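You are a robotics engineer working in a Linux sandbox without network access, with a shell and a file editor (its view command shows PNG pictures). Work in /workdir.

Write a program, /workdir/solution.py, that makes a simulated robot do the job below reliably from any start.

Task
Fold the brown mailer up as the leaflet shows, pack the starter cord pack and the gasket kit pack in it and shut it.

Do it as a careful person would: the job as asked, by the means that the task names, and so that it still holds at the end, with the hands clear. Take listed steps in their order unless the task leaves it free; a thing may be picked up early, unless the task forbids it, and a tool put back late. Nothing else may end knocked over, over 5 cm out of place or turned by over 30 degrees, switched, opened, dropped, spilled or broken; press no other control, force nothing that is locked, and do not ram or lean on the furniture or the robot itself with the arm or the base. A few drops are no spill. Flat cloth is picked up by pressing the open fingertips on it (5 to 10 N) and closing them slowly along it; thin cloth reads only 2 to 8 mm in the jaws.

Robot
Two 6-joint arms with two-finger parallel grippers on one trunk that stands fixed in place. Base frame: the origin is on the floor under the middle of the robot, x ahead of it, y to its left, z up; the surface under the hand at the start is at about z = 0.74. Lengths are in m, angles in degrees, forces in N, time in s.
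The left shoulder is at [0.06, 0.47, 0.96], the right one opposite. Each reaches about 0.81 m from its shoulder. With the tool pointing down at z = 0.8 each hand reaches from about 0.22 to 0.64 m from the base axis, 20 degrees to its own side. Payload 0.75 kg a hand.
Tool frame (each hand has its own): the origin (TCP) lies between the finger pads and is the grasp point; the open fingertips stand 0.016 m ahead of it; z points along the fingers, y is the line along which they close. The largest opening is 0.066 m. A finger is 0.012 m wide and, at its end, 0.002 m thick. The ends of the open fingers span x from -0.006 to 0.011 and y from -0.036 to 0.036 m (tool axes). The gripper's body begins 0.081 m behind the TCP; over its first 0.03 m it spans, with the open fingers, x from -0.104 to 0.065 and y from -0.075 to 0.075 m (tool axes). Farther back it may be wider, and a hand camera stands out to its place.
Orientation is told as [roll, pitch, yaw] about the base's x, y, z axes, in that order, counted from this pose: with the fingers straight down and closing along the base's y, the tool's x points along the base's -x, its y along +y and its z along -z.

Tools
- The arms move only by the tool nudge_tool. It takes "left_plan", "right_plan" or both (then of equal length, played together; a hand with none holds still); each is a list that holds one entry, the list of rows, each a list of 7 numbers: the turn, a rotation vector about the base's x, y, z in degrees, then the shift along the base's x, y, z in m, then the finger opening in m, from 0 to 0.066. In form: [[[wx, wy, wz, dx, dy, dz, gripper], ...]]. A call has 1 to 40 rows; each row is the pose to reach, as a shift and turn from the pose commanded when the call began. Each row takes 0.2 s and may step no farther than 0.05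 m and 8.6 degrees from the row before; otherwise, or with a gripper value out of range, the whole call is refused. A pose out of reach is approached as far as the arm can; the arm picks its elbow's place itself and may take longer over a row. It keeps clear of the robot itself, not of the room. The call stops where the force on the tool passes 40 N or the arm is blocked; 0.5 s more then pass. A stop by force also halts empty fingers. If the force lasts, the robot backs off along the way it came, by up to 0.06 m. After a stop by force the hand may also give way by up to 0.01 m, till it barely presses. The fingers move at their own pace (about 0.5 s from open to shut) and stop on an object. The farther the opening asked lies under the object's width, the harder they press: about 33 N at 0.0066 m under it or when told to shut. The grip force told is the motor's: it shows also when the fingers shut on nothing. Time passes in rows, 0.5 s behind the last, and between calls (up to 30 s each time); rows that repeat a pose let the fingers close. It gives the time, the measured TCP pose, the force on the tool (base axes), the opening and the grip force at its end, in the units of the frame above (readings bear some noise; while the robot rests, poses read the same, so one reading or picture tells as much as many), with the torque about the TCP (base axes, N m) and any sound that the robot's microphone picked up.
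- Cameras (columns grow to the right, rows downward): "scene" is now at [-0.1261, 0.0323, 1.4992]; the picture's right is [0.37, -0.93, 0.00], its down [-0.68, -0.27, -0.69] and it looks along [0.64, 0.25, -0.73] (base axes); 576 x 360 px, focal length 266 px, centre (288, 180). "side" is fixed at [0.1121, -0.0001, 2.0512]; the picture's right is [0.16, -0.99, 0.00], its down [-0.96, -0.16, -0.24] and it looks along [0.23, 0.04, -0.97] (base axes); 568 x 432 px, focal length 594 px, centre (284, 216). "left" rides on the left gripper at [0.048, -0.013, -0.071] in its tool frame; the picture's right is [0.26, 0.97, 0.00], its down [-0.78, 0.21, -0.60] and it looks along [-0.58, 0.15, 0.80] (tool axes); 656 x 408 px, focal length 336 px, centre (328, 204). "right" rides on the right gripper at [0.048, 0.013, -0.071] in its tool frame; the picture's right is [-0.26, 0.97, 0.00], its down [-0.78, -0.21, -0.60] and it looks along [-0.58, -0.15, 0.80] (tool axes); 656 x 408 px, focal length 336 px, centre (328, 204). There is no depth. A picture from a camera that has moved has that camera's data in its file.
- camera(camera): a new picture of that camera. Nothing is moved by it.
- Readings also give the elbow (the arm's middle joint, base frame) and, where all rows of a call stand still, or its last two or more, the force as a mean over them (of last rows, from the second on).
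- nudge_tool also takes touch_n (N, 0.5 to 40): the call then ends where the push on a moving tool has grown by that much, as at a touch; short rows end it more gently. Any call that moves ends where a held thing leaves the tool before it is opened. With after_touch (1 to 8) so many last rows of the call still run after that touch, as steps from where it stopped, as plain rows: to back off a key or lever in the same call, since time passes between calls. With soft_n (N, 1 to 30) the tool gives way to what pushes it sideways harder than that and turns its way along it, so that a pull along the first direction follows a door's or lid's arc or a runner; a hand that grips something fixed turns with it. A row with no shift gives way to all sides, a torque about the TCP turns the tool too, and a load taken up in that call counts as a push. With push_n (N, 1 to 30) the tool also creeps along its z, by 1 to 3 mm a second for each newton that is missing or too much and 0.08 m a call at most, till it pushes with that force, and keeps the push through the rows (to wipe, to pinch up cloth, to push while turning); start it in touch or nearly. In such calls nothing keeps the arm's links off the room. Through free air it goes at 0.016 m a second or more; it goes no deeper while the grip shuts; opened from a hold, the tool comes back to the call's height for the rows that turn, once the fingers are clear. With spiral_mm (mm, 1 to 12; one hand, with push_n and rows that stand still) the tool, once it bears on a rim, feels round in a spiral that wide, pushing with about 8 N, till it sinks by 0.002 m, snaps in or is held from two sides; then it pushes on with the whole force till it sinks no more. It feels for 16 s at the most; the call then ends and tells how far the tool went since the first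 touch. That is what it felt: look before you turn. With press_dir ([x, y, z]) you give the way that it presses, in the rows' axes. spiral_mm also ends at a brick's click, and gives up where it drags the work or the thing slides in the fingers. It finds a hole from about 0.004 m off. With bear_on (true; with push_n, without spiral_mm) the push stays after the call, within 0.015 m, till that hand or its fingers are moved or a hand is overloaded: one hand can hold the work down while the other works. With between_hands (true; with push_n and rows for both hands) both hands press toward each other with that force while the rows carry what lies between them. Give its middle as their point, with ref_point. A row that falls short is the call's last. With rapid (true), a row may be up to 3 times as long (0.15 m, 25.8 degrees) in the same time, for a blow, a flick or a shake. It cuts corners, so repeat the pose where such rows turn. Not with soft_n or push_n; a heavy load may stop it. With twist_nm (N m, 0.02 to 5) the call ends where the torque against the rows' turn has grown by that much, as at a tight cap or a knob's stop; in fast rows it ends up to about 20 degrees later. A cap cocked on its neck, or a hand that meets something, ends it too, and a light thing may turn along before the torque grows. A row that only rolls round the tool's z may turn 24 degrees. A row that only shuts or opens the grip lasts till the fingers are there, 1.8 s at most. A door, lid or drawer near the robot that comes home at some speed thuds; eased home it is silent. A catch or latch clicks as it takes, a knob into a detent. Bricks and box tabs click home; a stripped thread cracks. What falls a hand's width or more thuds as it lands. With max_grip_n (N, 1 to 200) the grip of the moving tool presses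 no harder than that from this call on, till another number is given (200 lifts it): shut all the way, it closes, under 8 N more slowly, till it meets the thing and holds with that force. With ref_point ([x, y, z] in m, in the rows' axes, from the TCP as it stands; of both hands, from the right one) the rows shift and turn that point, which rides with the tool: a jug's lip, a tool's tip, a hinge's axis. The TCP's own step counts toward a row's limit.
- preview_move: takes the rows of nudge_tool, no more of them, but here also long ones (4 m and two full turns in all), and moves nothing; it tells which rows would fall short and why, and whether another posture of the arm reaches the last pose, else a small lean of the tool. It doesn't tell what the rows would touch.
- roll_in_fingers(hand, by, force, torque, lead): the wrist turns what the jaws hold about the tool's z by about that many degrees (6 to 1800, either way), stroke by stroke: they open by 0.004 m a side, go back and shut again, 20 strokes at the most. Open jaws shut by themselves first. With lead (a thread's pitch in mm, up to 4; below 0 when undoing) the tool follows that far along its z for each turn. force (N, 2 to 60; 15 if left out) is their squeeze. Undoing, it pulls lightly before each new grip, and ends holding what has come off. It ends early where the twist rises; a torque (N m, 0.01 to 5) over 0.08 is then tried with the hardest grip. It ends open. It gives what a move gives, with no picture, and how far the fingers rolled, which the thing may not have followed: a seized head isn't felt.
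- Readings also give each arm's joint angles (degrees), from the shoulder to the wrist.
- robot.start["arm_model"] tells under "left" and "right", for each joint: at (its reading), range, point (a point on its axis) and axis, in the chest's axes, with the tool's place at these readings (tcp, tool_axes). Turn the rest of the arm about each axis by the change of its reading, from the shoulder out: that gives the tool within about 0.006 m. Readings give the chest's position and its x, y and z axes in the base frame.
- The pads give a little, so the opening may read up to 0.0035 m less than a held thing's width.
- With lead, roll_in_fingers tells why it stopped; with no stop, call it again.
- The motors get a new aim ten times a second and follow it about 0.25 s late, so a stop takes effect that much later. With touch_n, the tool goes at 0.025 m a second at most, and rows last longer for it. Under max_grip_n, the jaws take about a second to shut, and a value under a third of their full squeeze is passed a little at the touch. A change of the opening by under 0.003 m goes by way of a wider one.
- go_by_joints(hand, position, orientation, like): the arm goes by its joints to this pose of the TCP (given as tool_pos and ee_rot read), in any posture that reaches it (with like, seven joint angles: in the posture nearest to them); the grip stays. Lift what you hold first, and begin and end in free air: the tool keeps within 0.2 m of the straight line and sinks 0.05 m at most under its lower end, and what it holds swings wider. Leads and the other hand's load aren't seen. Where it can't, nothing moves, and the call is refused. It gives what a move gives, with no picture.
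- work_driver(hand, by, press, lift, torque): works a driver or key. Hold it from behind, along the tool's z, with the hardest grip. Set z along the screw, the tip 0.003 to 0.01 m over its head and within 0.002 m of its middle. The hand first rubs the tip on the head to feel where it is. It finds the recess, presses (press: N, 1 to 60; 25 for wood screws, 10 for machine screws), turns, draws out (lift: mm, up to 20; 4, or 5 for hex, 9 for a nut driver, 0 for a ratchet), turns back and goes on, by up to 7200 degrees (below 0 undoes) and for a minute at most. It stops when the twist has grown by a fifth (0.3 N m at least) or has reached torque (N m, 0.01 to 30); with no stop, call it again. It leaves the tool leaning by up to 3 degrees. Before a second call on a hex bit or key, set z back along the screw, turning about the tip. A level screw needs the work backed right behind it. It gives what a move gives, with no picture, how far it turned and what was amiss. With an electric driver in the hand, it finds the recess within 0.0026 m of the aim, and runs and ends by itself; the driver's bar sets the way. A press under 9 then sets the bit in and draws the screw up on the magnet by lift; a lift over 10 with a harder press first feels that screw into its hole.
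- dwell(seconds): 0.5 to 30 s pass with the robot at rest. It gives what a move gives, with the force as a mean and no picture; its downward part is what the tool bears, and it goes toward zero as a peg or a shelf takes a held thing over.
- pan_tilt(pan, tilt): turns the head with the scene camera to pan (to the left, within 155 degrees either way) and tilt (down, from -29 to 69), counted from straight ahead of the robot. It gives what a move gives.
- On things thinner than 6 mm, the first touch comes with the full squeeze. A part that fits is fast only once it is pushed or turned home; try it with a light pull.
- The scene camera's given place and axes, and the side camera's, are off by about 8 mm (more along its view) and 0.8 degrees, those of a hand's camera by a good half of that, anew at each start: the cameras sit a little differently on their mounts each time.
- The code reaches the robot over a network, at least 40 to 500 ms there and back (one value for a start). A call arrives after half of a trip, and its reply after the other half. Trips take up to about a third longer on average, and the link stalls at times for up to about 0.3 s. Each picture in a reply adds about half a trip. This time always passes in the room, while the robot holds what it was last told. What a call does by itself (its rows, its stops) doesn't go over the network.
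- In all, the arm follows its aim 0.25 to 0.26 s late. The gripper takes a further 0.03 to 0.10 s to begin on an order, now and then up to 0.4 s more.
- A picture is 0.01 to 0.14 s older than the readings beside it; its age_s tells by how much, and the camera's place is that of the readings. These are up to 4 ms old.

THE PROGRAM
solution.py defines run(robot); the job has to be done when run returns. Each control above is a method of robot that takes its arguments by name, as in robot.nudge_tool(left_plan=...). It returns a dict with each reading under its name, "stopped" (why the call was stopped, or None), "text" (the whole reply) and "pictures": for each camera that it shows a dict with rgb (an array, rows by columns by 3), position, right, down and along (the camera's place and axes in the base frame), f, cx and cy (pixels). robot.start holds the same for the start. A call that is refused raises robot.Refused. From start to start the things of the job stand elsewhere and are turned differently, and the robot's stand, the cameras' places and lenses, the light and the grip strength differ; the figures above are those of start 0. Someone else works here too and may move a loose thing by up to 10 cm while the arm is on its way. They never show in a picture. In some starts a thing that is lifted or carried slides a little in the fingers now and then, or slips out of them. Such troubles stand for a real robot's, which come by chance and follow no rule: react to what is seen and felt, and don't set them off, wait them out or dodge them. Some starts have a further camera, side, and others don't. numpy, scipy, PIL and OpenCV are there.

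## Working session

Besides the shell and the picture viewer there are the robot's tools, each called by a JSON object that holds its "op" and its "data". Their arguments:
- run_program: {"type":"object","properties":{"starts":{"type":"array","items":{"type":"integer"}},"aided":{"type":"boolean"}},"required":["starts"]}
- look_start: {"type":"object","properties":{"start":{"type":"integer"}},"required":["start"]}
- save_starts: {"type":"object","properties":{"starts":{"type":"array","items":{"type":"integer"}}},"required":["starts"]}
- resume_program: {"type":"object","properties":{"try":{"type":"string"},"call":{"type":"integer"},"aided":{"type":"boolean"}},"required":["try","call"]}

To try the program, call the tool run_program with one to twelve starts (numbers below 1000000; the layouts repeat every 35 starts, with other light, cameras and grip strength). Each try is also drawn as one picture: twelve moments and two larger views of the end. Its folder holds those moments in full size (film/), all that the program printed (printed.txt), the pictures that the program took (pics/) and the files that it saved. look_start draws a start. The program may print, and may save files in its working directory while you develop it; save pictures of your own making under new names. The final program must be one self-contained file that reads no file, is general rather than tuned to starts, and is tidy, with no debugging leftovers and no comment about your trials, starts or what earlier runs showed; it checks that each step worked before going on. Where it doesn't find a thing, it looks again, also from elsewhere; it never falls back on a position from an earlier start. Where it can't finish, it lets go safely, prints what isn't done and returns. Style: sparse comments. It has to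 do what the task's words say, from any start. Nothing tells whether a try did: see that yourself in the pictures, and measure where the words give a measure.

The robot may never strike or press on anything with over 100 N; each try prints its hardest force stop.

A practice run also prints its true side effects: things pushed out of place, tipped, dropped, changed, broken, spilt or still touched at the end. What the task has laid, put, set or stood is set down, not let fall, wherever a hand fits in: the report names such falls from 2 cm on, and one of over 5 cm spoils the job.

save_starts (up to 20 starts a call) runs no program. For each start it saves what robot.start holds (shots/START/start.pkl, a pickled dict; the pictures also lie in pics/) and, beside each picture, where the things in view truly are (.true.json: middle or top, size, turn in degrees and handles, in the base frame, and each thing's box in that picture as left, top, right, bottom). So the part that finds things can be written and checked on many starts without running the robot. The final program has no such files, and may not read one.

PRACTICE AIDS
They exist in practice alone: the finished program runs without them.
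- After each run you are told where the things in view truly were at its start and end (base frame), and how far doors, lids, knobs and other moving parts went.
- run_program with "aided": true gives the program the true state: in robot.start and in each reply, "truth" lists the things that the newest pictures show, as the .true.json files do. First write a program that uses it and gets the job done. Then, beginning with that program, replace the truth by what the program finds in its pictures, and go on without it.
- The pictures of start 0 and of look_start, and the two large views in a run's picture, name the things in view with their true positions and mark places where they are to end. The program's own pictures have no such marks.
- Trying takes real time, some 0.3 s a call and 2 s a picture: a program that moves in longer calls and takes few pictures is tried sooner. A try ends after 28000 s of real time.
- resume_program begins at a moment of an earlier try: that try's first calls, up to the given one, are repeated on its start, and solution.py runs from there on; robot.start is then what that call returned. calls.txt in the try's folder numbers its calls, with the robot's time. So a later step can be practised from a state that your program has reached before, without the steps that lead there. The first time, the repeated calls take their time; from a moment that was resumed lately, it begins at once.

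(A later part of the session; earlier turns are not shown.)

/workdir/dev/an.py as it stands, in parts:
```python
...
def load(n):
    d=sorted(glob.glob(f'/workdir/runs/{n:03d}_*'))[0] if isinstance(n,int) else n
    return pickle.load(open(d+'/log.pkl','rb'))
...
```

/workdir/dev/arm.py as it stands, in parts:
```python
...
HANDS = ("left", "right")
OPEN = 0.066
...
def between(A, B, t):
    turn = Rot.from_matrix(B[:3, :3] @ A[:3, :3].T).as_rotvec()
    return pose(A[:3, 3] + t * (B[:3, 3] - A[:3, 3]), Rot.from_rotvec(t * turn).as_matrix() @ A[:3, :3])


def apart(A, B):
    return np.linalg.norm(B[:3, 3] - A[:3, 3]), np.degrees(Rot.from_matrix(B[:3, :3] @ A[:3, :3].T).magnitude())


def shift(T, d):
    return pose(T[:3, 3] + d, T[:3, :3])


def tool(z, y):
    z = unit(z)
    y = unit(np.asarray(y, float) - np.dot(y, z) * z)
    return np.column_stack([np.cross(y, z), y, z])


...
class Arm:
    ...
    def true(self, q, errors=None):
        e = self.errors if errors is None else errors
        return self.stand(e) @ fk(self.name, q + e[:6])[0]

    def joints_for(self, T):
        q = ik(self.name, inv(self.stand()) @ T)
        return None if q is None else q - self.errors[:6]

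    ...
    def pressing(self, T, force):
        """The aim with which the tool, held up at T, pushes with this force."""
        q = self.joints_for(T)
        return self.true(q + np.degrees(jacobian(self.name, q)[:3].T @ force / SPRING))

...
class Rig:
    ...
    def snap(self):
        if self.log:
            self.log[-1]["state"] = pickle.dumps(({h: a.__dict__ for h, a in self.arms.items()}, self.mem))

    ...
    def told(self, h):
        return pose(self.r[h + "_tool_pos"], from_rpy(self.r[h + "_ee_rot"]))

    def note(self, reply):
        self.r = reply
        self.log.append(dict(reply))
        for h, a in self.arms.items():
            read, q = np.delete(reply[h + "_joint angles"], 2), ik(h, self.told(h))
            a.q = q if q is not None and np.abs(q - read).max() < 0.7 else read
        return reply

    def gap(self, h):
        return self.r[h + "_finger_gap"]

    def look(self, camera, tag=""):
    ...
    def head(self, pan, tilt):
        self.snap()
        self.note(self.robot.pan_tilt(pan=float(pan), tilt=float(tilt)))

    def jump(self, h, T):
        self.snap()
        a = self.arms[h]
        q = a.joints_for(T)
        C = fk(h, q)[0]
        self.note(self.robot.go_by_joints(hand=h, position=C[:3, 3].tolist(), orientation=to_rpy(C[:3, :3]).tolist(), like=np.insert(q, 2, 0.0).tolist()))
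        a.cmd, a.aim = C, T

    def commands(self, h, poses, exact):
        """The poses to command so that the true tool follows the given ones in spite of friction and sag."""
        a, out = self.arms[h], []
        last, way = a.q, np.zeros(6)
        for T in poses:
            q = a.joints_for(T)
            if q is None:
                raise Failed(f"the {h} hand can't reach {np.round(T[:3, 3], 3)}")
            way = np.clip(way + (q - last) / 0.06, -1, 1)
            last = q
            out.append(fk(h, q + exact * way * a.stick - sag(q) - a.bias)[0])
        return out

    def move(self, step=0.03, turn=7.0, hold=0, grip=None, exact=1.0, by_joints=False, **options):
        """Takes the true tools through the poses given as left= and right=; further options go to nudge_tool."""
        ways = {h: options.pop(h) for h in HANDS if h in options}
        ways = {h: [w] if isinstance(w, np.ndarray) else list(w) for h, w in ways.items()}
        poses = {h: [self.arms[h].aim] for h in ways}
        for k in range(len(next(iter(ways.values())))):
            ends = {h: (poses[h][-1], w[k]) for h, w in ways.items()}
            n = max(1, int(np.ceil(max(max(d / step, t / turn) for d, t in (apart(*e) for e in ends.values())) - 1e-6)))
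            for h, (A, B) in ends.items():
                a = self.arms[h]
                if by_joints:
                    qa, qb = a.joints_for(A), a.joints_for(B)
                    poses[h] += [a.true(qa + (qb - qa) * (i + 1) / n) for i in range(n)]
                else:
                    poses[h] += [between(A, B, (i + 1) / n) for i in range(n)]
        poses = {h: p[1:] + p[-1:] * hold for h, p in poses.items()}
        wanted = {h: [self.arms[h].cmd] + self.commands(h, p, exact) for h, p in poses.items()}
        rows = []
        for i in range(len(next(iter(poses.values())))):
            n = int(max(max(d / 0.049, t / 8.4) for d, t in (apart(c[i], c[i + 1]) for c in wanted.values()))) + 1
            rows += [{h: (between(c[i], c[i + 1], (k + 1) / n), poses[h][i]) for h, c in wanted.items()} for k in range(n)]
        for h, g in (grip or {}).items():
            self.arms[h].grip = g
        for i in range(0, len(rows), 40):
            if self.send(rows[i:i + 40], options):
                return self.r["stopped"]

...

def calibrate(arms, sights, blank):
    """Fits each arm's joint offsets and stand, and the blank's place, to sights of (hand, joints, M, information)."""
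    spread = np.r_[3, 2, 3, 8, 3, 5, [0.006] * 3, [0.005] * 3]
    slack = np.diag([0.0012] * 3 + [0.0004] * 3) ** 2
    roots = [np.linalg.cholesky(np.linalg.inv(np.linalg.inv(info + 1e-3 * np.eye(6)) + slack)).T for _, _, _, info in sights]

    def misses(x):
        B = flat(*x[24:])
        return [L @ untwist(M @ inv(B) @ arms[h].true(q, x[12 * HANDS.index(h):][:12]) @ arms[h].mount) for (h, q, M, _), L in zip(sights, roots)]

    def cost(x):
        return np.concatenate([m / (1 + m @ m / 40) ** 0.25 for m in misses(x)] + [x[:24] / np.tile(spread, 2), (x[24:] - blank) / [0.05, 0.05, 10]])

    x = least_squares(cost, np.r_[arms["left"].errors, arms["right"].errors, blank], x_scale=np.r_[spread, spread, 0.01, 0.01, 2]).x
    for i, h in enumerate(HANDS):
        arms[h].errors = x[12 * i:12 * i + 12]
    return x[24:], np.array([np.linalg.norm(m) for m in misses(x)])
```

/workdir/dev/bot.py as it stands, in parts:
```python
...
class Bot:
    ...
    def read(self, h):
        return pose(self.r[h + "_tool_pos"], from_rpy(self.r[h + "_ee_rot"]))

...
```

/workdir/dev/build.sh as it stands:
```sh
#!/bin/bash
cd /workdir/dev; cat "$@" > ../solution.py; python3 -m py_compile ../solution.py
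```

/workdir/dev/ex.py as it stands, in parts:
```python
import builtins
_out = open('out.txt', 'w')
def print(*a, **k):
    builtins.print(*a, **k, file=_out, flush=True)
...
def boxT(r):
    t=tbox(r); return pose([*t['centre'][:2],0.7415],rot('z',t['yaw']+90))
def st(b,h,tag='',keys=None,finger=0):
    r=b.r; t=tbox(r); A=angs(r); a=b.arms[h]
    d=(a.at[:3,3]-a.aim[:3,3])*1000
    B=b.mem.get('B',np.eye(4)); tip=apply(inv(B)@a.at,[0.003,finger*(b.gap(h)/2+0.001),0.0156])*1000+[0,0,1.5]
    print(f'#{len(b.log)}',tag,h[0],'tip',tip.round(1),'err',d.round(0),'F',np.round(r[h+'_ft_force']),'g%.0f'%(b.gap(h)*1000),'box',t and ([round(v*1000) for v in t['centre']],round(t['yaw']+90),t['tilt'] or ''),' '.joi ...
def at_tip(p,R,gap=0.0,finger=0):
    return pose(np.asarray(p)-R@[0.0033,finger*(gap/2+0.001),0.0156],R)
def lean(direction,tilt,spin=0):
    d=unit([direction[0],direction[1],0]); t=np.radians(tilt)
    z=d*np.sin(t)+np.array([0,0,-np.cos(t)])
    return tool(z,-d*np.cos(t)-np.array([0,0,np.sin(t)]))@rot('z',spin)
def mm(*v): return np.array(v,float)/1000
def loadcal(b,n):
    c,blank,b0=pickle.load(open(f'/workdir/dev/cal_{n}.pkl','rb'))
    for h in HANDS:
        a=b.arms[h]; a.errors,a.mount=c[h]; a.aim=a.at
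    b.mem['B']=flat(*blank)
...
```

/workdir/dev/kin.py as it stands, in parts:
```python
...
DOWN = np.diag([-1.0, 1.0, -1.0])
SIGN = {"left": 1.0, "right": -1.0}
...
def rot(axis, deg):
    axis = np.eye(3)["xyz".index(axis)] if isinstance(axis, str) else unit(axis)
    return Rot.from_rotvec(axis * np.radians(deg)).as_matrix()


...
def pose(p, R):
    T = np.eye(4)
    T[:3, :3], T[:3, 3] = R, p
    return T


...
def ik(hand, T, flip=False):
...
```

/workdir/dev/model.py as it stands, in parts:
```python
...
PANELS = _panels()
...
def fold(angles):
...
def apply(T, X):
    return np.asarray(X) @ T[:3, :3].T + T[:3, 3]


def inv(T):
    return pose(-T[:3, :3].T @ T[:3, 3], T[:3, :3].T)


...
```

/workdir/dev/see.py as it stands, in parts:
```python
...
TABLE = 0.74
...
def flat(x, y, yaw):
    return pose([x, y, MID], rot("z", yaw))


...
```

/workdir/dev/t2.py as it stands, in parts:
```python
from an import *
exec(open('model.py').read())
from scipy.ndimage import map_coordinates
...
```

View /tmp/m.png

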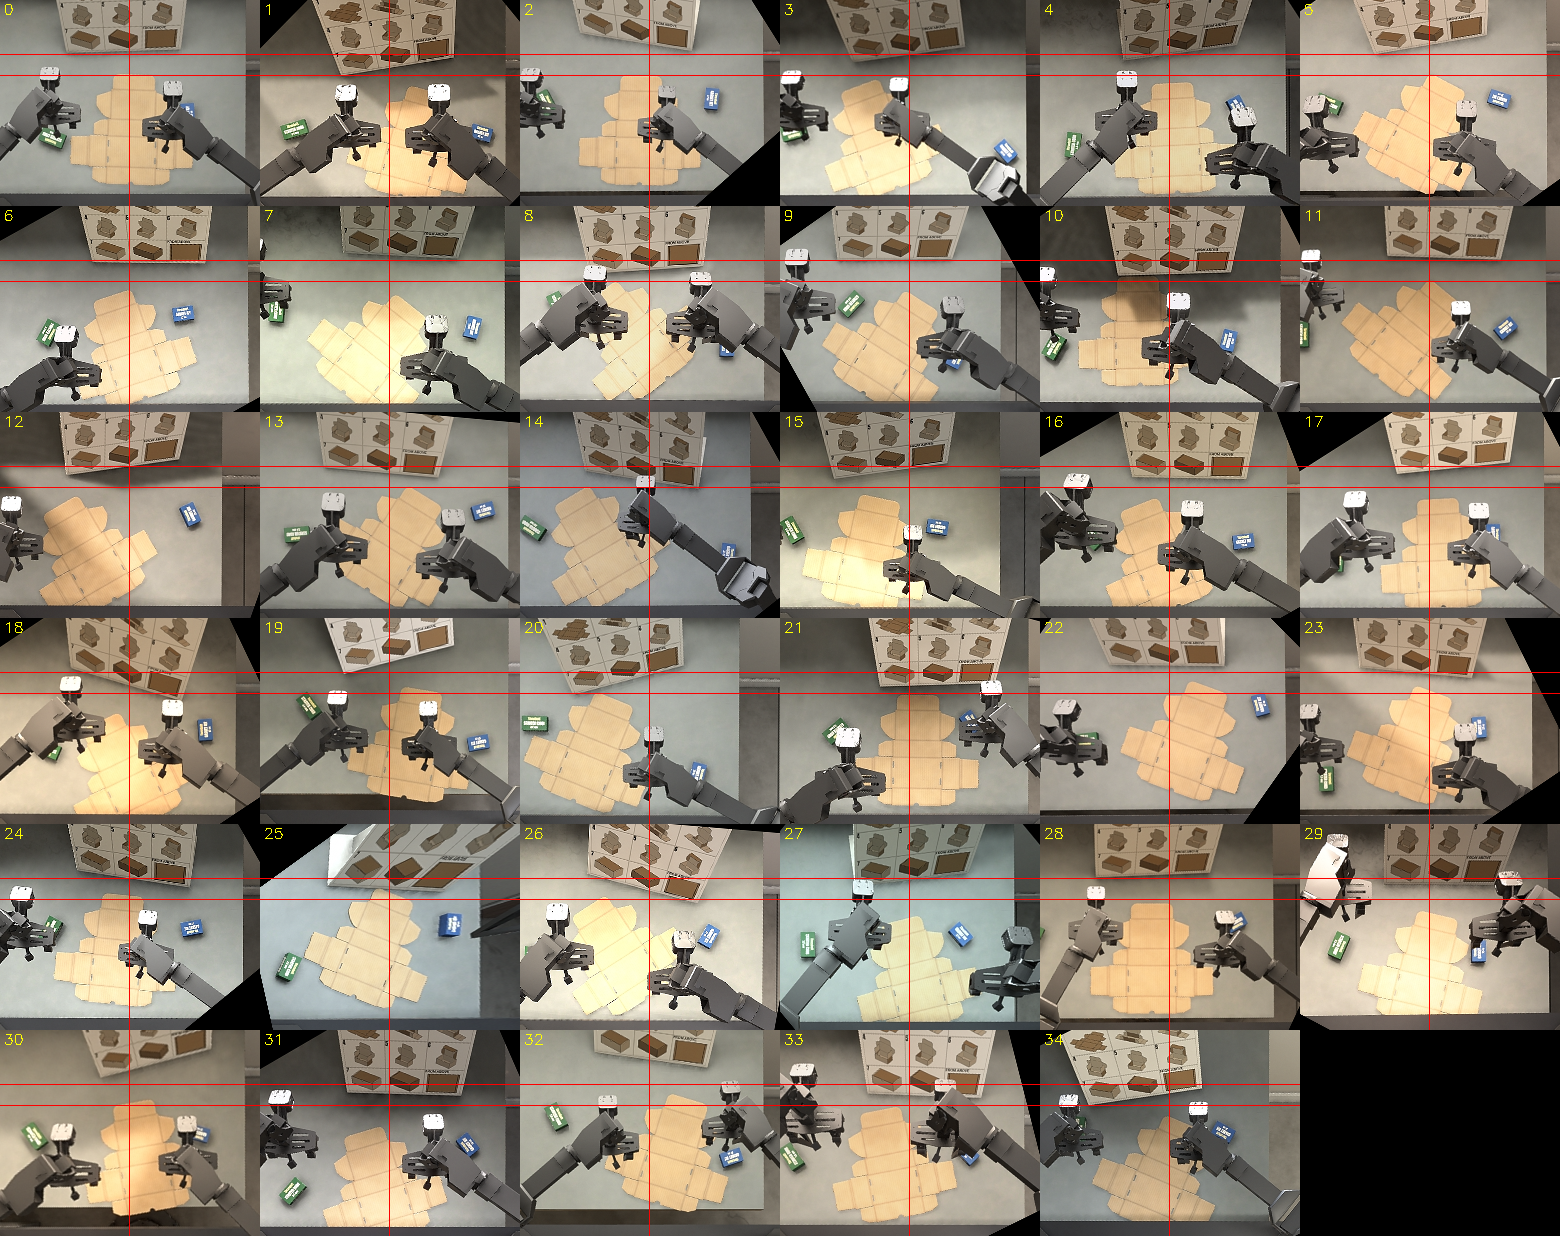

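```bash
cd /workdir/dev && cat > geo.py <<'E'
# dev only: clearance of gripper against the box
from scipy.spatial import ConvexHull
def surf(V,d=0.003):
    V=np.array(V,float); out=[]
    for t in ConvexHull(V).simplices:
        a,b,c=V[t]; n=int(max(np.linalg.norm(b-a),np.linalg.norm(c-a),np.linalg.norm(c-b))/d)+1
        i,j=np.meshgrid(np.arange(n+1),np.arange(n+1)); k=i+j<=n
        out.append(a+np.outer(i[k]/n,b-a)+np.outer(j[k]/n,c-a))
    P=np.vstack(out); _,u=np.unique(np.round(P/d*1.2),axis=0,return_index=True)
    return np.vstack([P[u],V])
def cub(x,y,z): return [(a/1000,b/1000,c/1000) for a in x for b in y for c in z]
_F=np.array([(8.2,0,15.6),(8.2,2.4,15.6),(-1.5,0,15.6),(-1.5,2.4,15.6),(26,4,-40),(16.5,19.6,-25),(22,24,-40),(-21.5,4,-40),(-12,19.6,-25),(-16,24,-40),(31,6,-62),(31,25,-62),(-26,6,-62),(-26,25,-62)])/1000
FPTS=surf(_F,0.002)
PARTS={'body':surf(cub((-28,28),(-78,78),(-109,-71)),.005),'d405':surf(cub((-106,-56),(-22,22),(-128,-82))+cub((-30,-25),(-22,22),(-135,-105)),.005),
       'cam':surf(cub((28,65),(-25,25),(-100,-65)),.005),'wrist':surf([(0.034*np.cos(a),0.034*np.sin(a),z) for a in np.arange(8)*np.pi/4 for z in (-.109,-.23)],.008)}
def gripper(gap):
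    return dict(PARTS,**{'f+':FPTS+[0,gap/2,0],'f-':(FPTS+[0,gap/2,0])*[1,-1,1]})
_H={k:ConvexHull(p[3][:,:2]).equations for k,p in PANELS.items()}
def panel_dist(k,Y):
    s=(Y[:,:2]@_H[k][:,:2].T+_H[k][:,2]).max(1); z=np.abs(Y[:,2])-0.0015
    return np.where((s<0)&(z<0),np.maximum(s,z),np.hypot(np.maximum(s,0),np.maximum(z,0)))
def clear(T,gap,B=None,ang=None,other=None,skip=()):
    out={}; G={k:apply(T,v) for k,v in gripper(gap).items()}
    for g,X in G.items():
        out[g,'table']=X[:,2].min()-TABLE
        out[g,'plate']=np.hypot(np.maximum(X[:,0]-0.17,0),np.maximum(abs(X[:,2]-0.823)-0.012,0)).min()
        if B is not None:
            for k,F in fold(ang).items():
                if k not in skip: out[g,k]=panel_dist(k,apply(inv(B@F),X)).min()
    if other is not None:
        from scipy.spatial import cKDTree
        O=cKDTree(apply(other[0],np.vstack(list(gripper(other[1]).values()))))
        for g,X in G.items(): out[g,'other']=O.query(X[::3])[0].min()
    return out
def worst(c,lim=0.008,n=6):
    return ' '.join(f'{g}/{k}:{v*1000:.0f}' for (g,k),v in sorted(c.items(),key=lambda e:e[1])[:n] if v<lim)
def qs(h,T):
    q=ik(h,T); return 'UNREACH' if q is None else str(q.round(0).astype(int).tolist())
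E
cat > lib.py <<'E'
import sys,os
os.chdir('/workdir/dev')
for _f in ('kin.py','model.py','see.py','arm.py','geo.py'): exec(open(_f).read())
exec(open('ex.py').read().replace("open('out.txt', 'w')","sys.stdout"))
E
cat > t15.py <<'E'
from lib import *
import json
print({round([t for t in json.load(open(f'../shots/{s}/pics/000_side.true.json'))['things'] if t['name']=='brown mailer'][0]['centre'][2],3) for s in range(35)})
# ear handle
def handle(B,wall,s,th,ear,swing,depth,along,spin):
    ang={wall:th,wall[0]+'ear'+'LR'[s<0]:ear}; k=wall[0]+'ear'+'LR'[s<0]; sx=1 if wall=='back' else -1
    F=B@fold(ang)[k]
    z=np.array([-sx*np.sin(np.radians(swing)),-s*np.cos(np.radians(swing)),0])
    return F@pose(mm(sx*along,s*(141.5-depth),0),tool(z,[0,0,-spin])),ang
for wall,X in (('back',.33),('front',.37)):
  for spin in (1,-1):
    for swing in (0,20,35):
        print(wall,'spin',spin,'swing',swing)
        for th,ear in ((0,42),(30,25),(60,10),(90,0),(120,-10),(150,-25),(170,-40)):
            B=flat(X+(0.04*min(th/90,1) if wall=='back' else 0),0,0)
            T,ang=handle(B,wall,1,th,ear,swing,12,92,spin)
            if wall=='front': ang['back']=90
            print('  ',th,ear,qs('left',T),worst(clear(T,0.003,B,ang,skip=[wall[0]+'earL'])))
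E
python3 t15.py
```

```text
{0.741}
back spin 1 swing 0
   0 42 [29, 41, 104, 82, 41, -40] 
   30 25 [27, 45, 114, 122, 57, -104] body/table:-16 cam/innerL:2 cam/table:5
   60 10 [23, 55, 108, 120, 77, -136] cam/table:-27 body/table:-21 cam/innerL:-1 f+/table:1 f+/innerL:5
   90 0 [21, 60, 100, 110, 83, -161] cam/table:-28 cam/innerL:-1 wrist/table:3 f-/innerL:3 f+/table:6 f-/table:6
   120 -10 [21, 58, 97, 99, 81, 175] cam/table:-27 body/table:-21 body/innerL:-1 f-/innerL:-1 cam/innerL:1 f-/table:1
   150 -25 [23, 50, 100, 87, 67, 155] body/table:-16 body/innerL:-1 cam/table:5
   170 -40 [29, 41, 105, 80, 47, 148] 
back spin 1 swing 20
   0 42 [26, 50, 85, 60, 63, -21] 
   30 25 [24, 45, 102, 86, 55, -74] body/table:-1
   60 10 [23, 48, 104, 98, 61, -118] cam/table:-3 cam/innerL:0 body/table:2
   90 0 [23, 48, 105, 101, 62, -152] cam/table:-2 cam/innerL:-1
   120 -10 [24, 46, 109, 104, 59, 174] cam/table:-3 body/innerL:-1 cam/innerL:1 body/table:2
   150 -25 [28, 41, 114, 108, 48, 142] body/table:-1 body/innerL:1
   170 -40 [35, 35, 118, 119, 31, 117] 
back spin 1 swing 35
   0 42 [26, 60, 67, 53, 83, -13] body/table:-2
   30 25 [25, 49, 88, 64, 64, -55] 
   60 10 [24, 45, 98, 76, 56, -98] 
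   90 0 [26, 42, 105, 89, 48, -139] 
   120 -10 [29, 39, 115, 110, 42, 174] 
   150 -25 [35, 36, 121, 134, 36, 124] body/innerL:6
   170 -40 [43, 34, 124, 164, 31, 81] 
back spin -1 swing 0
   0 42 [29, 41, 104, 82, 41, 140] 
   30 25 [27, 45, 114, 122, 57, 76] body/table:-16 d405/table:-7 d405/innerL:-1
   60 10 [23, 55, 108, 120, 77, 44] d405/table:-60 body/table:-21 d405/innerL:-1 f-/table:5
   90 0 [21, 60, 100, 110, 83, 19] d405/table:-69 d405/innerL:2 wrist/table:3 body/innerL:6 f+/innerL:8
   120 -10 [21, 58, 97, 99, 81, -5] d405/table:-60 body/table:-21 body/innerL:-1 f+/innerL:2 f+/table:5 d405/innerL:8
   150 -25 [23, 50, 100, 87, 67, -25] body/table:-16 d405/table:-7 body/innerL:-1
   170 -40 [29, 41, 105, 80, 47, -32] 
back spin -1 swing 20
   0 42 [26, 50, 85, 60, 63, 159] 
   30 25 [24, 45, 102, 86, 55, 106] body/table:-1
   60 10 [23, 48, 104, 98, 61, 62] d405/table:-27 body/table:2 d405/innerL:7
   90 0 [23, 48, 105, 101, 62, 28] d405/table:-35 d405/innerL:5
   120 -10 [24, 46, 109, 104, 59, -6] d405/table:-27 body/innerL:-1 body/table:2
   150 -25 [28, 41, 114, 108, 48, -38] body/table:-1 body/innerL:1
   170 -40 [35, 35, 118, 119, 31, -63] 
back spin -1 swing 35
   0 42 [26, 60, 67, 53, 83, 167] body/table:-2
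   30 25 [25, 49, 88, 64, 64, 125] 
   60 10 [24, 45, 98, 76, 56, 82] d405/table:1
   90 0 [26, 42, 105, 89, 48, 41] d405/table:-3
   120 -10 [29, 39, 115, 110, 42, -6] d405/table:1
   150 -25 [35, 36, 121, 134, 36, -56] body/innerL:6
   170 -40 [43, 34, 124, 164, 31, -99] 
front spin 1 swing 0
   0 42 [43, 31, 131, 117, 38, -68] 
   30 25 [31, 43, 124, 102, 65, -43] body/table:-16 d405/table:-7 d405/innerL:-1
   60 10 [28, 53, 121, 109, 83, -24] d405/table:-60 body/table:-21 d405/innerL:-1 f+/table:5
   90 0 [29, 56, 122, 119, 89, 1] d405/table:-69 d405/innerL:2 wrist/table:3 body/innerL:6 f-/innerL:8
   120 -10 [31, 53, 127, 130, 85, 30] d405/table:-60 body/table:-21 body/innerL:-1 f-/innerL:2 f-/table:5 d405/innerL:8
   150 -25 [35, 42, 131, 136, 63, 63] body/table:-16 d405/table:-7 body/innerL:-1
   170 -40 [37, 33, 125, 117, 38, 103] 
front spin 1 swing 20
   0 42 [55, 30, 139, 169, 41, -105] 
   30 25 [39, 35, 135, 131, 52, -57] body/table:-1
   60 10 [33, 41, 131, 122, 63, -25] d405/table:-27 body/table:2 d405/innerL:7
   90 0 [31, 42, 128, 118, 65, 9] d405/table:-35 d405/innerL:5
   120 -10 [30, 42, 125, 113, 62, 45] d405/table:-27 body/innerL:-1 body/table:2
   150 -25 [30, 39, 120, 100, 53, 91] body/table:-1 body/innerL:1
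   170 -40 [32, 38, 110, 76, 49, 136] 
front spin 1 swing 35
   0 42 [66, 34, 140, -159, 51, -120] body/table:-2 cam/plate:0 wrist/plate:0
   30 25 [50, 31, 139, 161, 45, -72] 
   60 10 [41, 32, 135, 135, 46, -26] d405/table:1
   90 0 [35, 34, 128, 112, 46, 21] d405/table:-3
   120 -10 [31, 37, 120, 92, 51, 66] d405/table:1
   150 -25 [30, 40, 109, 75, 57, 113] body/innerL:6
   170 -40 [31, 45, 97, 60, 65, 150] cam/bearL:4 cam/wingL:6
front spin -1 swing 0
   0 42 [43, 31, 131, 117, 38, 112] d405/plate:2
   30 25 [31, 43, 124, 102, 65, 137] body/table:-16 cam/innerL:2 cam/table:5
   60 10 [28, 53, 121, 109, 83, 156] cam/table:-27 body/table:-21 cam/innerL:-1 f-/table:1 f-/innerL:5
   90 0 [29, 56, 122, 119, 89, -179] cam/table:-28 cam/innerL:-1 wrist/table:3 f+/innerL:3 f+/table:6 f-/table:6
   120 -10 [31, 53, 127, 130, 85, -150] cam/table:-27 body/table:-21 body/innerL:-1 f+/innerL:-1 cam/innerL:-1 f+/table:1
   150 -25 [35, 42, 131, 136, 63, -117] body/table:-16 body/innerL:-1 cam/table:5
   170 -40 [37, 33, 125, 117, 38, -77] 
front spin -1 swing 20
   0 42 [55, 30, 139, 169, 41, 75] d405/plate:0
   30 25 [39, 35, 135, 131, 52, 123] body/table:-1
   60 10 [33, 41, 131, 122, 63, 155] cam/table:-3 cam/innerL:0 body/table:2
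   90 0 [31, 42, 128, 118, 65, -171] cam/table:-2 cam/innerL:-1
   120 -10 [30, 42, 125, 113, 62, -135] cam/table:-3 body/innerL:-1 cam/innerL:1 body/table:2
   150 -25 [30, 39, 120, 100, 53, -89] body/table:-1 body/innerL:1
   170 -40 [32, 38, 110, 76, 49, -44] 
front spin -1 swing 35
   0 42 [66, 34, 140, -159, 51, 60] body/table:-2 d405/plate:0 wrist/plate:0
   30 25 [50, 31, 139, 161, 45, 108] d405/plate:0
   60 10 [41, 32, 135, 135, 46, 154] 
   90 0 [35, 34, 128, 112, 46, -159] 
   120 -10 [31, 37, 120, 92, 51, -114] 
   150 -25 [30, 40, 109, 75, 57, -67] d405/wingL:-1 body/innerL:6
   170 -40 [31, 45, 97, 60, 65, -30] 
```

```bash
cd /workdir/dev && python3 - <<'E'
s=open('arm.py').read()
i=s.index('    def move(self'); j=s.index('def calibrate(')
s=s[:i]+'''    def move(self, step=0.03, turn=7.0, hold=0, grip=None, by_joints=False, **options):
        """Takes the true tools through the poses given as left= and right=, with one opening for each or for all."""
        ways = {h: options.pop(h) for h in HANDS if h in options}
        ways = {h: [w] if isinstance(w, np.ndarray) else list(w) for h, w in ways.items()}
        count = len(next(iter(ways.values())))
        poses, gaps = {h: [self.arms[h].aim] for h in ways}, {h: [self.arms[h].grip] for h in ways}
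        for k in range(count):
            ends = {h: (poses[h][-1], w[k]) for h, w in ways.items()}
            n = max(1, int(np.ceil(max(max(d / step, t / turn) for d, t in (apart(*e) for e in ends.values())) - 1e-6)))
            for h, (A, B) in ends.items():
                a, parts = self.arms[h], (np.arange(n) + 1) / n
                if by_joints:
                    qa, qb = a.joints_for(A), a.joints_for(B)
                    poses[h] += [a.true(qa + (qb - qa) * t) for t in parts]
                else:
                    poses[h] += [between(A, B, t) for t in parts]
                g = (grip or {}).get(h, a.grip)
                gaps[h] += [g] * n if np.isscalar(g) else list(gaps[h][-1] + (g[k] - gaps[h][-1]) * parts)
        poses, gaps = ({h: p[1:] + p[-1:] * hold for h, p in d.items()} for d in (poses, gaps))
        wanted = {h: [self.arms[h].cmd] + self.commands(h, p) for h, p in poses.items()}
        rows = []
        for i in range(len(next(iter(poses.values())))):
            n = int(max(max(d / 0.049, t / 8.4) for d, t in (apart(c[i], c[i + 1]) for c in wanted.values()))) + 1
            rows += [{h: (between(c[i], c[i + 1], (k + 1) / n), poses[h][i], gaps[h][i]) for h, c in wanted.items()} for k in range(n)]
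        for i in range(0, len(rows), 40):
            if self.send(rows[i:i + 40], options):
                return self.r["stopped"]

    def send(self, rows, options):
        self.snap()
        plans = {}
        for h in rows[0]:
            C = self.arms[h].cmd
            plans[h + "_plan"] = [[[*np.degrees(Rot.from_matrix(T[:3, :3] @ C[:3, :3].T).as_rotvec()).tolist(),
                                    *(T[:3, 3] - C[:3, 3]).tolist(), float(np.clip(g, 0, OPEN))] for T, _, g in (r[h] for r in rows)]]
        stopped = self.note(self.robot.nudge_tool(**plans, **options))["stopped"]
        if stopped:
            print("STOP", stopped)
        for h in rows[0]:
            a = self.arms[h]
            a.cmd, a.aim, a.grip = (self.told(h), a.at, a.grip) if stopped else rows[-1][h]
        return stopped


'''+s[j:]
s=s.replace("def commands(self, h, poses, exact):","def commands(self, h, poses):").replace("q + exact * way","q + way")
open('arm.py','w').write(s)
E
cat > t15.py <<'E'
from lib import *
def handle(B,wall,s,th,ear,swing,depth,along,spin):
    ang={wall:th,wall[0]+'ear'+'LR'[s<0]:ear}; k=wall[0]+'ear'+'LR'[s<0]; sx=1 if wall=='back' else -1
    F=B@fold(ang)[k]
    z=np.array([-sx*np.sin(np.radians(swing)),-s*np.cos(np.radians(swing)),0])
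    return F@pose(mm(sx*along,s*(141.5-depth),0),tool(z,[0,0,-spin])),ang
for wall,X,spin,yaw in (('back',.32,-1,15),('front',.37,1,0),('front',.37,1,-15)):
    for swing in (38,):
        print(wall,'spin',spin,'swing',swing)
        for th,ear in ((0,48),(30,38),(60,22),(90,0),(120,-22),(140,-33),(150,-38),(170,-46)):
            B=flat(X+(0.04*min(th/90,1) if wall=='back' else 0),0,yaw*(1-min(th/90,1)))
            T,ang=handle(B,wall,1,th,ear,swing,10,102,spin)
            if wall=='front': ang['back']=90
            print('  ',th,ear,qs('left',T),worst(clear(T,0.003,B,ang,skip=[wall[0]+'earL']),0.015))
E
python3 t15.py
```

```text
back spin -1 swing 38
   0 48 [25, 48, 90, 59, 69, 169] body/table:9
   30 38 [29, 37, 103, 63, 48, 141] 
   60 22 [29, 35, 111, 83, 40, 89] cam/wingL:12
   90 0 [27, 38, 108, 86, 45, 45] cam/wingL:9 d405/table:14
   120 -22 [30, 35, 111, 86, 37, 11] cam/wingL:12
   140 -33 [36, 31, 117, 100, 25, -19] cam/wingL:14
   150 -38 [39, 30, 120, 120, 20, -45] 
   170 -46 [48, 31, 126, -178, 25, -115] 
front spin 1 swing 38
   0 48 [71, 31, 138, -145, 46, -132] cam/plate:0 wrist/plate:0 body/plate:9 body/table:9
   30 38 [53, 23, 136, 159, 23, -74] 
   60 22 [40, 27, 131, 111, 34, -10] 
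   90 0 [36, 30, 129, 108, 42, 26] d405/table:14
   120 -22 [36, 29, 124, 93, 39, 78] 
   140 -33 [34, 32, 114, 71, 44, 119] 
   150 -38 [33, 35, 107, 62, 50, 136] cam/wingL:8
   170 -46 [31, 45, 91, 52, 68, 161] body/wingL:-1 cam/wingL:0 cam/bearL:10
front spin 1 swing 38
   0 48 [53, 31, 141, 177, 46, -124] body/table:9
   30 38 [43, 24, 133, 126, 26, -57] 
   60 22 [36, 28, 127, 99, 37, -5] 
   90 0 [36, 30, 129, 108, 42, 26] d405/table:14
   120 -22 [36, 29, 124, 93, 39, 78] 
   140 -33 [34, 32, 114, 71, 44, 119] 
   150 -38 [33, 35, 107, 62, 50, 136] cam/wingL:8
   170 -46 [31, 45, 91, 52, 68, 161] body/wingL:-1 cam/wingL:0 cam/bearL:10
```

```bash
cd /workdir/dev && cat > t15.py <<'E'
from lib import *
def handle(B,wall,s,th,ear,swing,depth,along,spin):
    ang={wall:th,wall[0]+'ear'+'LR'[s<0]:ear}; k=wall[0]+'ear'+'LR'[s<0]; sx=1 if wall=='back' else -1
    F=B@fold(ang)[k]
    z=np.array([-sx*np.sin(np.radians(swing)),-s*np.cos(np.radians(swing)),0])
    return F@pose(mm(sx*along,s*(141.5-depth),0),tool(z,[0,0,-spin])),ang
for spin,swing in ((-1,35),(1,25)):
  for yaw in (-20,0,20,40):
    print('spin',spin,'swing',swing,'yaw',yaw)
    for th,ear in ((0,46),(90,0),(150,-35),(170,-44)):
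        B=flat(.32+(0.04*min(th/90,1)),0,yaw)
        T,ang=handle(B,'back',1,th,ear,swing,10,102,spin)
        print('  ',th,ear,qs('left',T),worst(clear(T,0.003,B,ang,skip=['bearL']),0.012))
E
python3 t15.py; python3 -c "
import pickle
d=pickle.load(open('/workdir/shots/4/start.pkl','rb'))
m=d['arm_model']['left']
print(m.keys() if hasattr(m,'keys') else m)
for j in m['joints'] if 'joints' in m else []: print(j['range'])"
```

```text
spin -1 swing 35 yaw -20
   0 46 UNREACH body/table:7
   90 0 [25, 52, 79, 65, 65, 57] d405/table:7
   150 -35 [31, 39, 101, 77, 39, -21] 
   170 -44 [35, 36, 113, 112, 29, -70] 
spin -1 swing 35 yaw 0
   0 46 [26, 59, 66, 50, 83, 172] body/table:7
   90 0 [26, 39, 108, 90, 47, 41] d405/table:7
   150 -35 [37, 31, 121, 119, 25, -45] 
   170 -44 [46, 31, 126, 170, 26, -105] 
spin -1 swing 35 yaw 20
   0 46 [25, 44, 101, 67, 61, 162] body/table:7
   90 0 [34, 31, 129, 133, 40, 17] d405/table:7
   150 -35 [51, 27, 131, -176, 24, -82] 
   170 -44 [62, 30, 129, -134, 32, -129] 
spin -1 swing 35 yaw 40
   0 46 [29, 34, 127, 99, 49, 144] body/table:7
   90 0 [54, 28, 140, -176, 43, -1] d405/table:7
   150 -35 [68, 27, 129, -117, 31, -109] body/plate:2
   170 -44 [75, 33, 120, -90, 42, -146] body/plate:8 wrist/plate:9
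spin 1 swing 25 yaw -20
   0 46 [30, 80, 20, 45, 101, 0] 
   90 0 [23, 56, 78, 73, 71, -130] 
   150 -35 [28, 44, 93, 68, 51, 166] 
   170 -44 [33, 38, 106, 85, 35, 134] 
spin 1 swing 25 yaw 0
   0 46 [27, 52, 79, 54, 69, -13] 
   90 0 [24, 43, 109, 99, 57, -149] 
   150 -35 [33, 34, 116, 99, 35, 150] 
   170 -44 [41, 31, 123, 135, 24, 105] 
spin 1 swing 25 yaw 20
   0 46 [27, 39, 109, 75, 50, -24] 
   90 0 [32, 37, 131, 138, 55, -171] 
   150 -35 [45, 28, 131, 153, 29, 122] 
   170 -44 [55, 28, 130, -162, 25, 70] d405/plate:9
spin 1 swing 25 yaw 40
   0 46 [34, 31, 132, 114, 40, -45] 
   90 0 [54, 35, 141, -176, 61, 180] 
   150 -35 [63, 27, 134, -149, 31, 96] body/plate:6
   170 -44 [71, 30, 126, -108, 33, 47] d405/plate:0 body/plate:8
dict_keys(['at', 'range', 'point', 'axis', 'slides', 'tcp', 'tool_axes'])
```

```bash
cd /workdir/dev && python3 -c "
import pickle
d=pickle.load(open('/workdir/shots/4/start.pkl','rb'))
print(d['arm_model']['left']['range'])"
cat >> ex.py <<'E'
def truthB(b):
    return b.mem['C']@boxT(b.r)
def loadcal(b,n):
    c,blank,b0=pickle.load(open(f'/workdir/dev/cal_{n}.pkl','rb'))
    for h in HANDS:
        a=b.arms[h]; a.errors,a.mount=c[h]; a.aim=a.at
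    b.mem['B']=flat(*blank); b.mem['C']=flat(*blank)@inv(flat(*b0))
def xyyaw(B): return np.r_[B[:2,3],np.degrees(np.arctan2(B[1,0],B[0,0]))]
cs=lambda a:np.cos(np.radians(a)); sn=lambda a:np.sin(np.radians(a))
def park(h): return pose([0.30,0.30*SIGN[h],0.93],DOWN)
E
cat > e8.py <<'E'
def drag(b,h,B,goal):
    a=b.arms[h]; s=SIGN[h]
    f0=xyyaw(B); mid=(f0[2]+goal[2])/2
    def T(f,z,force=0):
        Bf=flat(*f); R=rot('z',f[2]-mid-45*s)@rot('y',-18)@DOWN
        return a.pressing(at_tip(apply(Bf,mm(10,20*s,z-1.5)),R),np.array([0,0,-force]))
    b.move(**{h:[T(f0,60)]},by_joints=True,step=0.045,grip={h:OPEN})
    b.move(**{h:[T(f0,15)]}); b.move(**{h:[T(f0,3),T(f0,3,8)]},step=0.005); st(b,h,'pressed')
    b.move(**{h:[T(f0+(goal-f0)*t,3,8) for t in np.linspace(0,1,7)[1:]]},step=0.015,turn=5); st(b,h,'dragged')
    b.move(**{h:[T(goal,3),T(goal,60)]}); st(b,h,'up')
def handle(B,th,ear,swing=35,depth=10,along=100):
    F=B@fold({'back':th,'bearL':ear})['bearL']
    return F@pose(mm(along,141.5-depth,0),tool([-sn(swing),-cs(swing),0],[0,0,1]))
def go(b,robot):
    loadcal(b,4); B=b.mem['B']
    L,Rr=b.arms['left'],b.arms['right']
    b.head(0,55); b.look('side')
    for h in HANDS: b.jump(h,park(h))
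    drag(b,'left',B,np.array([0.32,0,25.]))
    B=b.mem['B']=truthB(b); print(xyyaw(B))
    P=lambda x,y,z: apply(B,mm(x,y,z-1.5))
    Rh=lean([0.4,1],15,180)
    b.move(left=shift(handle(B,0,46),[0.02,0.03,0.07]),right=at_tip(P(0,-30,50),Rh),grip={'right':0},by_joints=True,step=0.045)
    T=at_tip(P(0,-30,3),Rh)
    b.move(right=shift(T,[0,0,.012])); b.move(right=[T,Rr.pressing(T,[0,0,-13])],step=0.005); st(b,'right','hold')
    R=handle(B,0,46)[:3,:3]
    T=lambda y,z,f=(0,0,0),x=88: L.pressing(at_tip(P(x,y,z),R,OPEN,-1),B[:3,:3]@np.array(f))
    b.move(left=T(151,10)); st(b,'left','above',finger=-1)
    b.move(left=[T(151,1),T(151,1,(0,0,-2)),T(143,1,(0,0,-2)),T(143,1,(0,-5,-1))],step=0.003); st(b,'left','pushed',finger=-1)
    b.move(left=[T(90+53*cs(a),1+53*sn(a),(0,-5,1)) for a in (5,10,15)],step=0.003); st(b,'left',f'arc',finger=-1)
    b.move(left=[T(152,14),T(152,2),T(152,1,(0,0,-1)),T(128,2)],step=0.006); st(b,'left','under',finger=-1)
    H=handle(B,0,46)
    b.move(left=[shift(H,H[:3,1]*0.031)],step=0.008); st(b,'left','raised',finger=-1)
    b.move(left=[H],grip={'left':[0]},step=0.006,hold=3); st(b,'left','gripped'); print(b.gap('left'),b.r['left_grasp_force'])
    b.look('left'); b.look('right')
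    b.move(right=[at_tip(P(0,-30,3),Rh),at_tip(P(0,-30,50),Rh),park('right')],step=0.04)
    f0=xyyaw(B); f1=np.array([0.37,0,-10])
    def at(th):
        t=np.clip((th-20)/130,0,1); return flat(*(f0+(f1-f0)*t))
    ear=lambda th: np.interp(th,[0,30,60,90,120,150,172],[46,38,22,0,-22,-35,-44])
    for t0,t1 in ((0,30),(30,60),(60,90),(90,120),(120,150),(150,172)):
        b.move(left=[handle(at(th),th,ear(th)) for th in np.linspace(t0,t1,7)[1:]],step=0.01,turn=6); st(b,'left',f'wall{t1}'); print('   want',xyyaw(at(t1)).round(3),L.q.round())
    b.look('side')
    b.move(left=[handle(at(172),th,ear(th)) for th in np.linspace(172,92,12)[1:]],step=0.01,turn=6); st(b,'left',f'back')
    H=handle(at(172),92,0)
    b.move(left=H,grip={'left':0.03},hold=2); st(b,'left',f'open')
    b.move(left=shift(H,-0.06*H[:3,2])); st(b,'left',f'off')
    b.look('left'); b.look('side')
E
./build.sh kin.py model.py see.py arm.py ex.py e8.py
```

```text
[[-175.0, 175.0], [-104.0, 70.0], [0.0, 0.0], [2.0, 178.0], [-175.0, 175.0], [-105.0, 126.0], [-175.0, 175.0]]
```

{"op": "run_program", "data": {"starts": [4], "aided": true}}

```text
start 4: the program ran to its end; ended at 70 s after 34 calls; force stops 0; side effects: none; picture: runs/015_start4/film.png
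truly, at the start (base frame, m): brown mailer middle [0.304, -0.021, 0.741], turned -88.0 degrees; starter cord pack middle [0.364, 0.355, 0.749], turned -8.0 degrees; brown mailer inside top [0.308, -0.021, 0.743], turned -88.0 degrees; gasket kit pack middle [0.498, -0.245, 0.749], turned 27.0 degrees; brown mailer left back ear middle [0.386, 0.097, 0.741], turned to 0.0 degrees (shut 90.0, open 0.0); brown mailer left inner wall middle [0.296, 0.173, 0.741], turned to 0.0 degrees (shut 90.0, open 0.0); brown mailer left wall top middle [0.297, 0.139, 0.741], turned to 0.0 degrees (shut 90.0, open 0.0); brown mailer left outer wall middle [0.299, 0.104, 0.741], turned to -0.0 degrees (shut 90.0, open 0.0); brown mailer left lid wing middle [0.474, 0.091, 0.741], turned to 0.0 degrees (shut 90.0, open 0.0); brown mailer right outer wall middle [0.309, -0.146, 0.741], turned to -0.0 degrees (shut 90.0, open 0.0); brown mailer right front ear middle [0.222, -0.14, 0.741], turned to -0.0 degrees (shut 90.0, open 0.0); brown mailer left front ear middle [0.213, 0.09, 0.741], turned to -0.0 degrees (shut 90.0, open 0.0); brown mailer front wall middle [0.217, -0.025, 0.741], turned to 0.0 degrees (shut 90.0, open 0.0); brown mailer back wall middle [0.392, -0.017, 0.741], turned to -0.0 degrees (shut 90.0, open 0.0); brown mailer right wall top middle [0.311, -0.181, 0.741], turned to 0.0 degrees (shut 90.0, open 0.0); brown mailer right back ear middle [0.396, -0.132, 0.741], turned to 0.0 degrees (shut 90.0, open 0.0)
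truly, at the end (base frame, m): brown mailer middle [0.302, -0.006, 0.742], turned -90.0 degrees; starter cord pack middle [0.364, 0.355, 0.749], turned -8.0 degrees; brown mailer inside top [0.306, -0.006, 0.743], turned -90.0 degrees; gasket kit pack middle [0.498, -0.245, 0.749], turned 27.0 degrees; brown mailer left lid wing middle [0.476, 0.101, 0.742], turned to 0.0 degrees (shut 90.0, open 0.0); brown mailer left back ear middle [0.388, 0.11, 0.742], turned to 0.0 degrees (shut 90.0, open 0.0); brown mailer left inner wall middle [0.3, 0.188, 0.742], turned to -0.0 degrees (shut 90.0, open 0.0); brown mailer left wall top middle [0.3, 0.154, 0.742], turned to -0.0 degrees (shut 90.0, open 0.0); brown mailer left outer wall middle [0.301, 0.119, 0.742], turned to 0.1 degrees (shut 90.0, open 0.0); brown mailer lid middle [0.476, -0.004, 0.742], turned to 0.0 degrees (shut 90.0, open 0.0); brown mailer back wall middle [0.39, -0.005, 0.741], turned to 0.0 degrees (shut 90.0, open 0.0); brown mailer right inner wall middle [0.304, -0.2, 0.742], turned to -0.0 degrees (shut 90.0, open 0.0); brown mailer tuck flap middle [0.559, -0.004, 0.742], turned to -0.0 degrees (shut 90.0, open 0.0); brown mailer right wall top middle [0.303, -0.166, 0.742], turned to -0.0 degrees (shut 90.0, open 0.0); brown mailer right outer wall middle [0.303, -0.131, 0.742], turned to 0.5 degrees (shut 90.0, open 0.0); brown mailer left front ear middle [0.214, 0.108, 0.742], turned to 0.0 degrees (shut 90.0, open 0.0)
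truly, parts that move: brown mailer left back ear turns from 90 (shut) to 0 (open) degrees: 0 at the start, 0 to 0 on the way, 0 at the end; brown mailer left inner wall turns from 90 (shut) to 0 (open) degrees: 0 at the start, 0 to 0 on the way, -0 at the end; brown mailer left wall top turns from 90 (shut) to 0 (open) degrees: 0 at the start, 0 to 0 on the way, -0 at the end; brown mailer left outer wall turns from 90 (shut) to 0 (open) degrees: -0 at the start, -0 to 0.2 on the way, 0.1 at the end; brown mailer left lid wing turns from 90 (shut) to 0 (open) degrees: 0 at the start, 0 to 0 on the way, 0 at the end; brown mailer right outer wall turns from 90 (shut) to 0 (open) degrees: -0 at the start, -0 to 0.5 on the way, 0.5 at the end; brown mailer right front ear turns from 90 (shut) to 0 (open) degrees: -0 at the start, -0 to -0 on the way, 0 at the end; brown mailer left front ear turns from 90 (shut) to 0 (open) degrees: -0 at the start, -0 to -0 on the way, 0 at the end
```

```bash
cd /workdir/runs/015_start4 && cat out.txt; tail -3 printed.txt
```

```text
#7 pressed l tip [ 9.7 20.7  4.2] err [ 4. -8. 13.] F [ 3. -6. 13.] g66 box ([304, -21, 741], 2, '')  
#8 dragged l tip [13.8 45.   4.7] err [ 1. -8. 12.] F [  6. -12.   1.] g66 box ([301, -1, 741], 3, '')  
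#9 up l tip [17.8 42.4 58.4] err [ 1. -2. -2.] F [-2.  2. -6.] g66 box ([301, -1, 742], 3, '')  
[ 0.30255376 -0.00306087  2.4668577 ]
#13 hold r tip [ -0.8 -30.8   2.3] err [ 7. 13. 16.] F [ 4.  9. 15.] g0 box ([301, -2, 741], 3, '')  
#14 above l tip [ 90.  149.9  10.5] err [ 2. -1.  0.] F [ 3. -1.  3.] g66 box ([301, -2, 741], 3, '')  
#15 pushed l tip [ 92.8 140.6   3.4] err [6. 5. 1.] F [ 2.  5. -4.] g66 box ([300, -3, 741], 3, '')  
#16 arc l tip [ 84.8 132.5  17.5] err [-1.  0. -2.] F [12. -4. -8.] g66 box ([300, -3, 741], 3, '')  
#17 under l tip [ 93.7 136.6   3.5] err [6. 8. 1.] F [-12.  15.   8.] g66 box ([301, -5, 741], 2, '')  
#18 raised l tip [ 92.  111.8  17.3] err [-2.  1. -1.] F [-11.   7.   4.] g66 box ([302, -6, 741], 1, '')  
#19 gripped l tip [ 94.  107.9  20.9] err [ 1. -1. -0.] F [ 3. -2.  3.] g0 box ([302, -6, 741], 1, '')  
0.0002 19.5
#23 wall30 l tip [ 86.7 112.1  33.1] err [-1.  2. -1.] F [11. -5. -5.] g0 box ([302, -6, 742], 0, '')  
   want [ 0.308 -0.003  1.508] [ 28.  38. 101.  65.  53. 135.]
#24 wall60 l tip [ 94.3 111.1  37.2] err [-0.  1. -1.] F [ 6. -4. -3.] g0 box ([302, -6, 742], 0, '')  
   want [ 0.323 -0.002 -1.369] [ 27.  36. 111.  87.  45.  82.]
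#25 wall90 l tip [106.3 110.4  38.4] err [ 0.  1. -0.] F [-9.  3.  5.] g0 box ([302, -6, 742], 0, '')  
   want [ 0.339 -0.001 -4.246] [ 24.  40. 108.  90.  52.  39.]
#26 wall120 l tip [118.1 105.4  37.4] err [ 1. -0. -1.] F [-2.  1. -7.] g0 box ([302, -6, 742], 0, '')  
   want [ 0.354 -0.001 -7.123] [ 26.  39. 102.  80.  48.  13.]
#27 wall150 l tip [123.3 103.6  32.5] err [ 0.  1. -1.] F [10. -5. -7.] g0 box ([302, -6, 742], 0, '')  
   want [  0.37   0.   -10.  ] [ 30.  35. 110.  95.  34. -29.]
#28 wall172 l tip [113.9 103.3  23.7] err [ 1.  1. -1.] F [ 3. -2.  4.] g0 box ([302, -6, 742], 0, '')  
   want [  0.37   0.   -10.  ] [ 37.  34. 120. 145.  29. -92.]
#30 back l tip [147.4 102.7  38.5] err [-0.  0. -0.] F [-11.   4.   4.] g0 box ([302, -6, 742], 0, '')  
#31 open l tip [145.7 102.5  36.3] err [-1. -0. -2.] F [12. -4. -8.] g30 box ([302, -6, 742], 0, '')  
#32 off l tip [156.1 151.   73.5] err [-0.  0.  1.] F [10. -4. -6.] g30 box ([302, -6, 742], 0, '')  
```

```bash
cd /workdir/dev && cat > e8.py <<'E'
def drag(b,B,goal):
    f0=xyyaw(B)
    def T(h,f,z,force=0):
        s=SIGN[h]; R=lean([0.5,-s],18,0 if s>0 else 180)
        return b.arms[h].pressing(at_tip(apply(flat(*f),mm(10,75*s,z-1.5)),R),np.array([0,0,-force]))
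    both=lambda L:{h:[T(h,*x) for x in L] for h in HANDS}
    b.move(**both([(f0,60)]),by_joints=True,step=0.045,grip={h:0 for h in HANDS})
    b.move(**both([(f0,15)])); b.move(**both([(f0,3),(f0,3,7)]),step=0.005); st(b,'left','pressed')
    b.move(**both([(f0+(goal-f0)*t,3,7) for t in np.linspace(0,1,7)[1:]]),step=0.01,turn=5); st(b,'left','dragged'); st(b,'right','dragged')
    b.move(**both([(goal,3),(goal,60)]))
def handle(B,th,ear,swing=35,depth=10,along=100):
    F=B@fold({'back':th,'bearL':ear})['bearL']
    return F@pose(mm(along,141.5-depth,0),tool([-sn(swing),-cs(swing),0],[0,0,1]))
def go(b,robot):
    loadcal(b,4); B=b.mem['B']
    L,Rr=b.arms['left'],b.arms['right']
    b.head(0,55); b.look('side')
    for h in HANDS: b.jump(h,park(h))
    drag(b,B,np.array([0.32,0,25.]))
    B=b.mem['B']=truthB(b); print(xyyaw(B))
    P=lambda x,y,z: apply(B,mm(x,y,z-1.5))
    Rh=lean([0.4,1],15,180)
    b.move(left=shift(handle(B,0,46),[0.02,0.03,0.07]),right=at_tip(P(0,-30,50),Rh),grip={'right':0,'left':OPEN},by_joints=True,step=0.045)
    T=at_tip(P(0,-30,3),Rh)
    b.move(right=shift(T,[0,0,.012])); b.move(right=[T,Rr.pressing(T,[0,0,-13])],step=0.005); st(b,'right','hold')
    R=handle(B,0,46)[:3,:3]
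    T=lambda y,z,f=(0,0,0),x=88: L.pressing(at_tip(P(x,y,z),R,OPEN,-1),B[:3,:3]@np.array(f))
    b.move(left=T(153,10)); st(b,'left','above',finger=-1)
    b.move(left=[T(153,2),T(153,2,(0,0,-5)),T(145,2,(0,-3,-5)),T(145,2,(0,-10,-5))],step=0.004); st(b,'left','pushed',finger=-1)
    b.move(left=[T(93+52*cs(a),2+52*sn(a),(0,-7,1)) for a in (5,10,15)],step=0.003); st(b,'left',f'arc',finger=-1)
    b.move(left=[T(155,14),T(155,2),T(155,2,(0,0,-3)),T(140,2,(0,-2,-3)),T(128,3)],step=0.006); st(b,'left','under',finger=-1)
    H=handle(B,0,46)
    b.move(left=[shift(H,H[:3,1]*0.031)],step=0.008); st(b,'left','raised',finger=-1)
    b.move(left=[H],grip={'left':[0]},step=0.006,hold=3); st(b,'left','gripped'); print(b.gap('left'),b.r['left_grasp_force'])
    b.look('left'); b.look('right')
    if b.gap('left')<0.001: return
    b.move(right=[at_tip(P(0,-30,3),Rh),at_tip(P(0,-30,50),Rh),park('right')],step=0.04)
    b.look('side')
    f0=xyyaw(B); f1=np.array([0.37,0,-10])
    def at(th):
        t=np.clip((th-20)/130,0,1); return flat(*(f0+(f1-f0)*t))
    ear=lambda th: np.interp(th,[0,30,60,90,120,150,172],[46,38,22,0,-22,-35,-44])
    for t0,t1 in ((0,30),(30,60),(60,90),(90,120),(120,150),(150,172)):
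        b.move(left=[handle(at(th),th,ear(th)) for th in np.linspace(t0,t1,7)[1:]],step=0.01,turn=6); st(b,'left',f'wall{t1}'); print('   want',xyyaw(at(t1)).round(3),L.q.round())
    b.look('side')
    b.move(left=[handle(at(172),th,ear(th)) for th in np.linspace(172,92,12)[1:]],step=0.01,turn=6); st(b,'left',f'back')
    H=handle(at(172),92,0)
    b.move(left=H,grip={'left':0.03},hold=2); st(b,'left',f'open')
    b.move(left=shift(H,-0.06*H[:3,2])); st(b,'left',f'off')
    b.look('left'); b.look('side')
E
./build.sh kin.py model.py see.py arm.py ex.py e8.py
```

```text
(no output)
```

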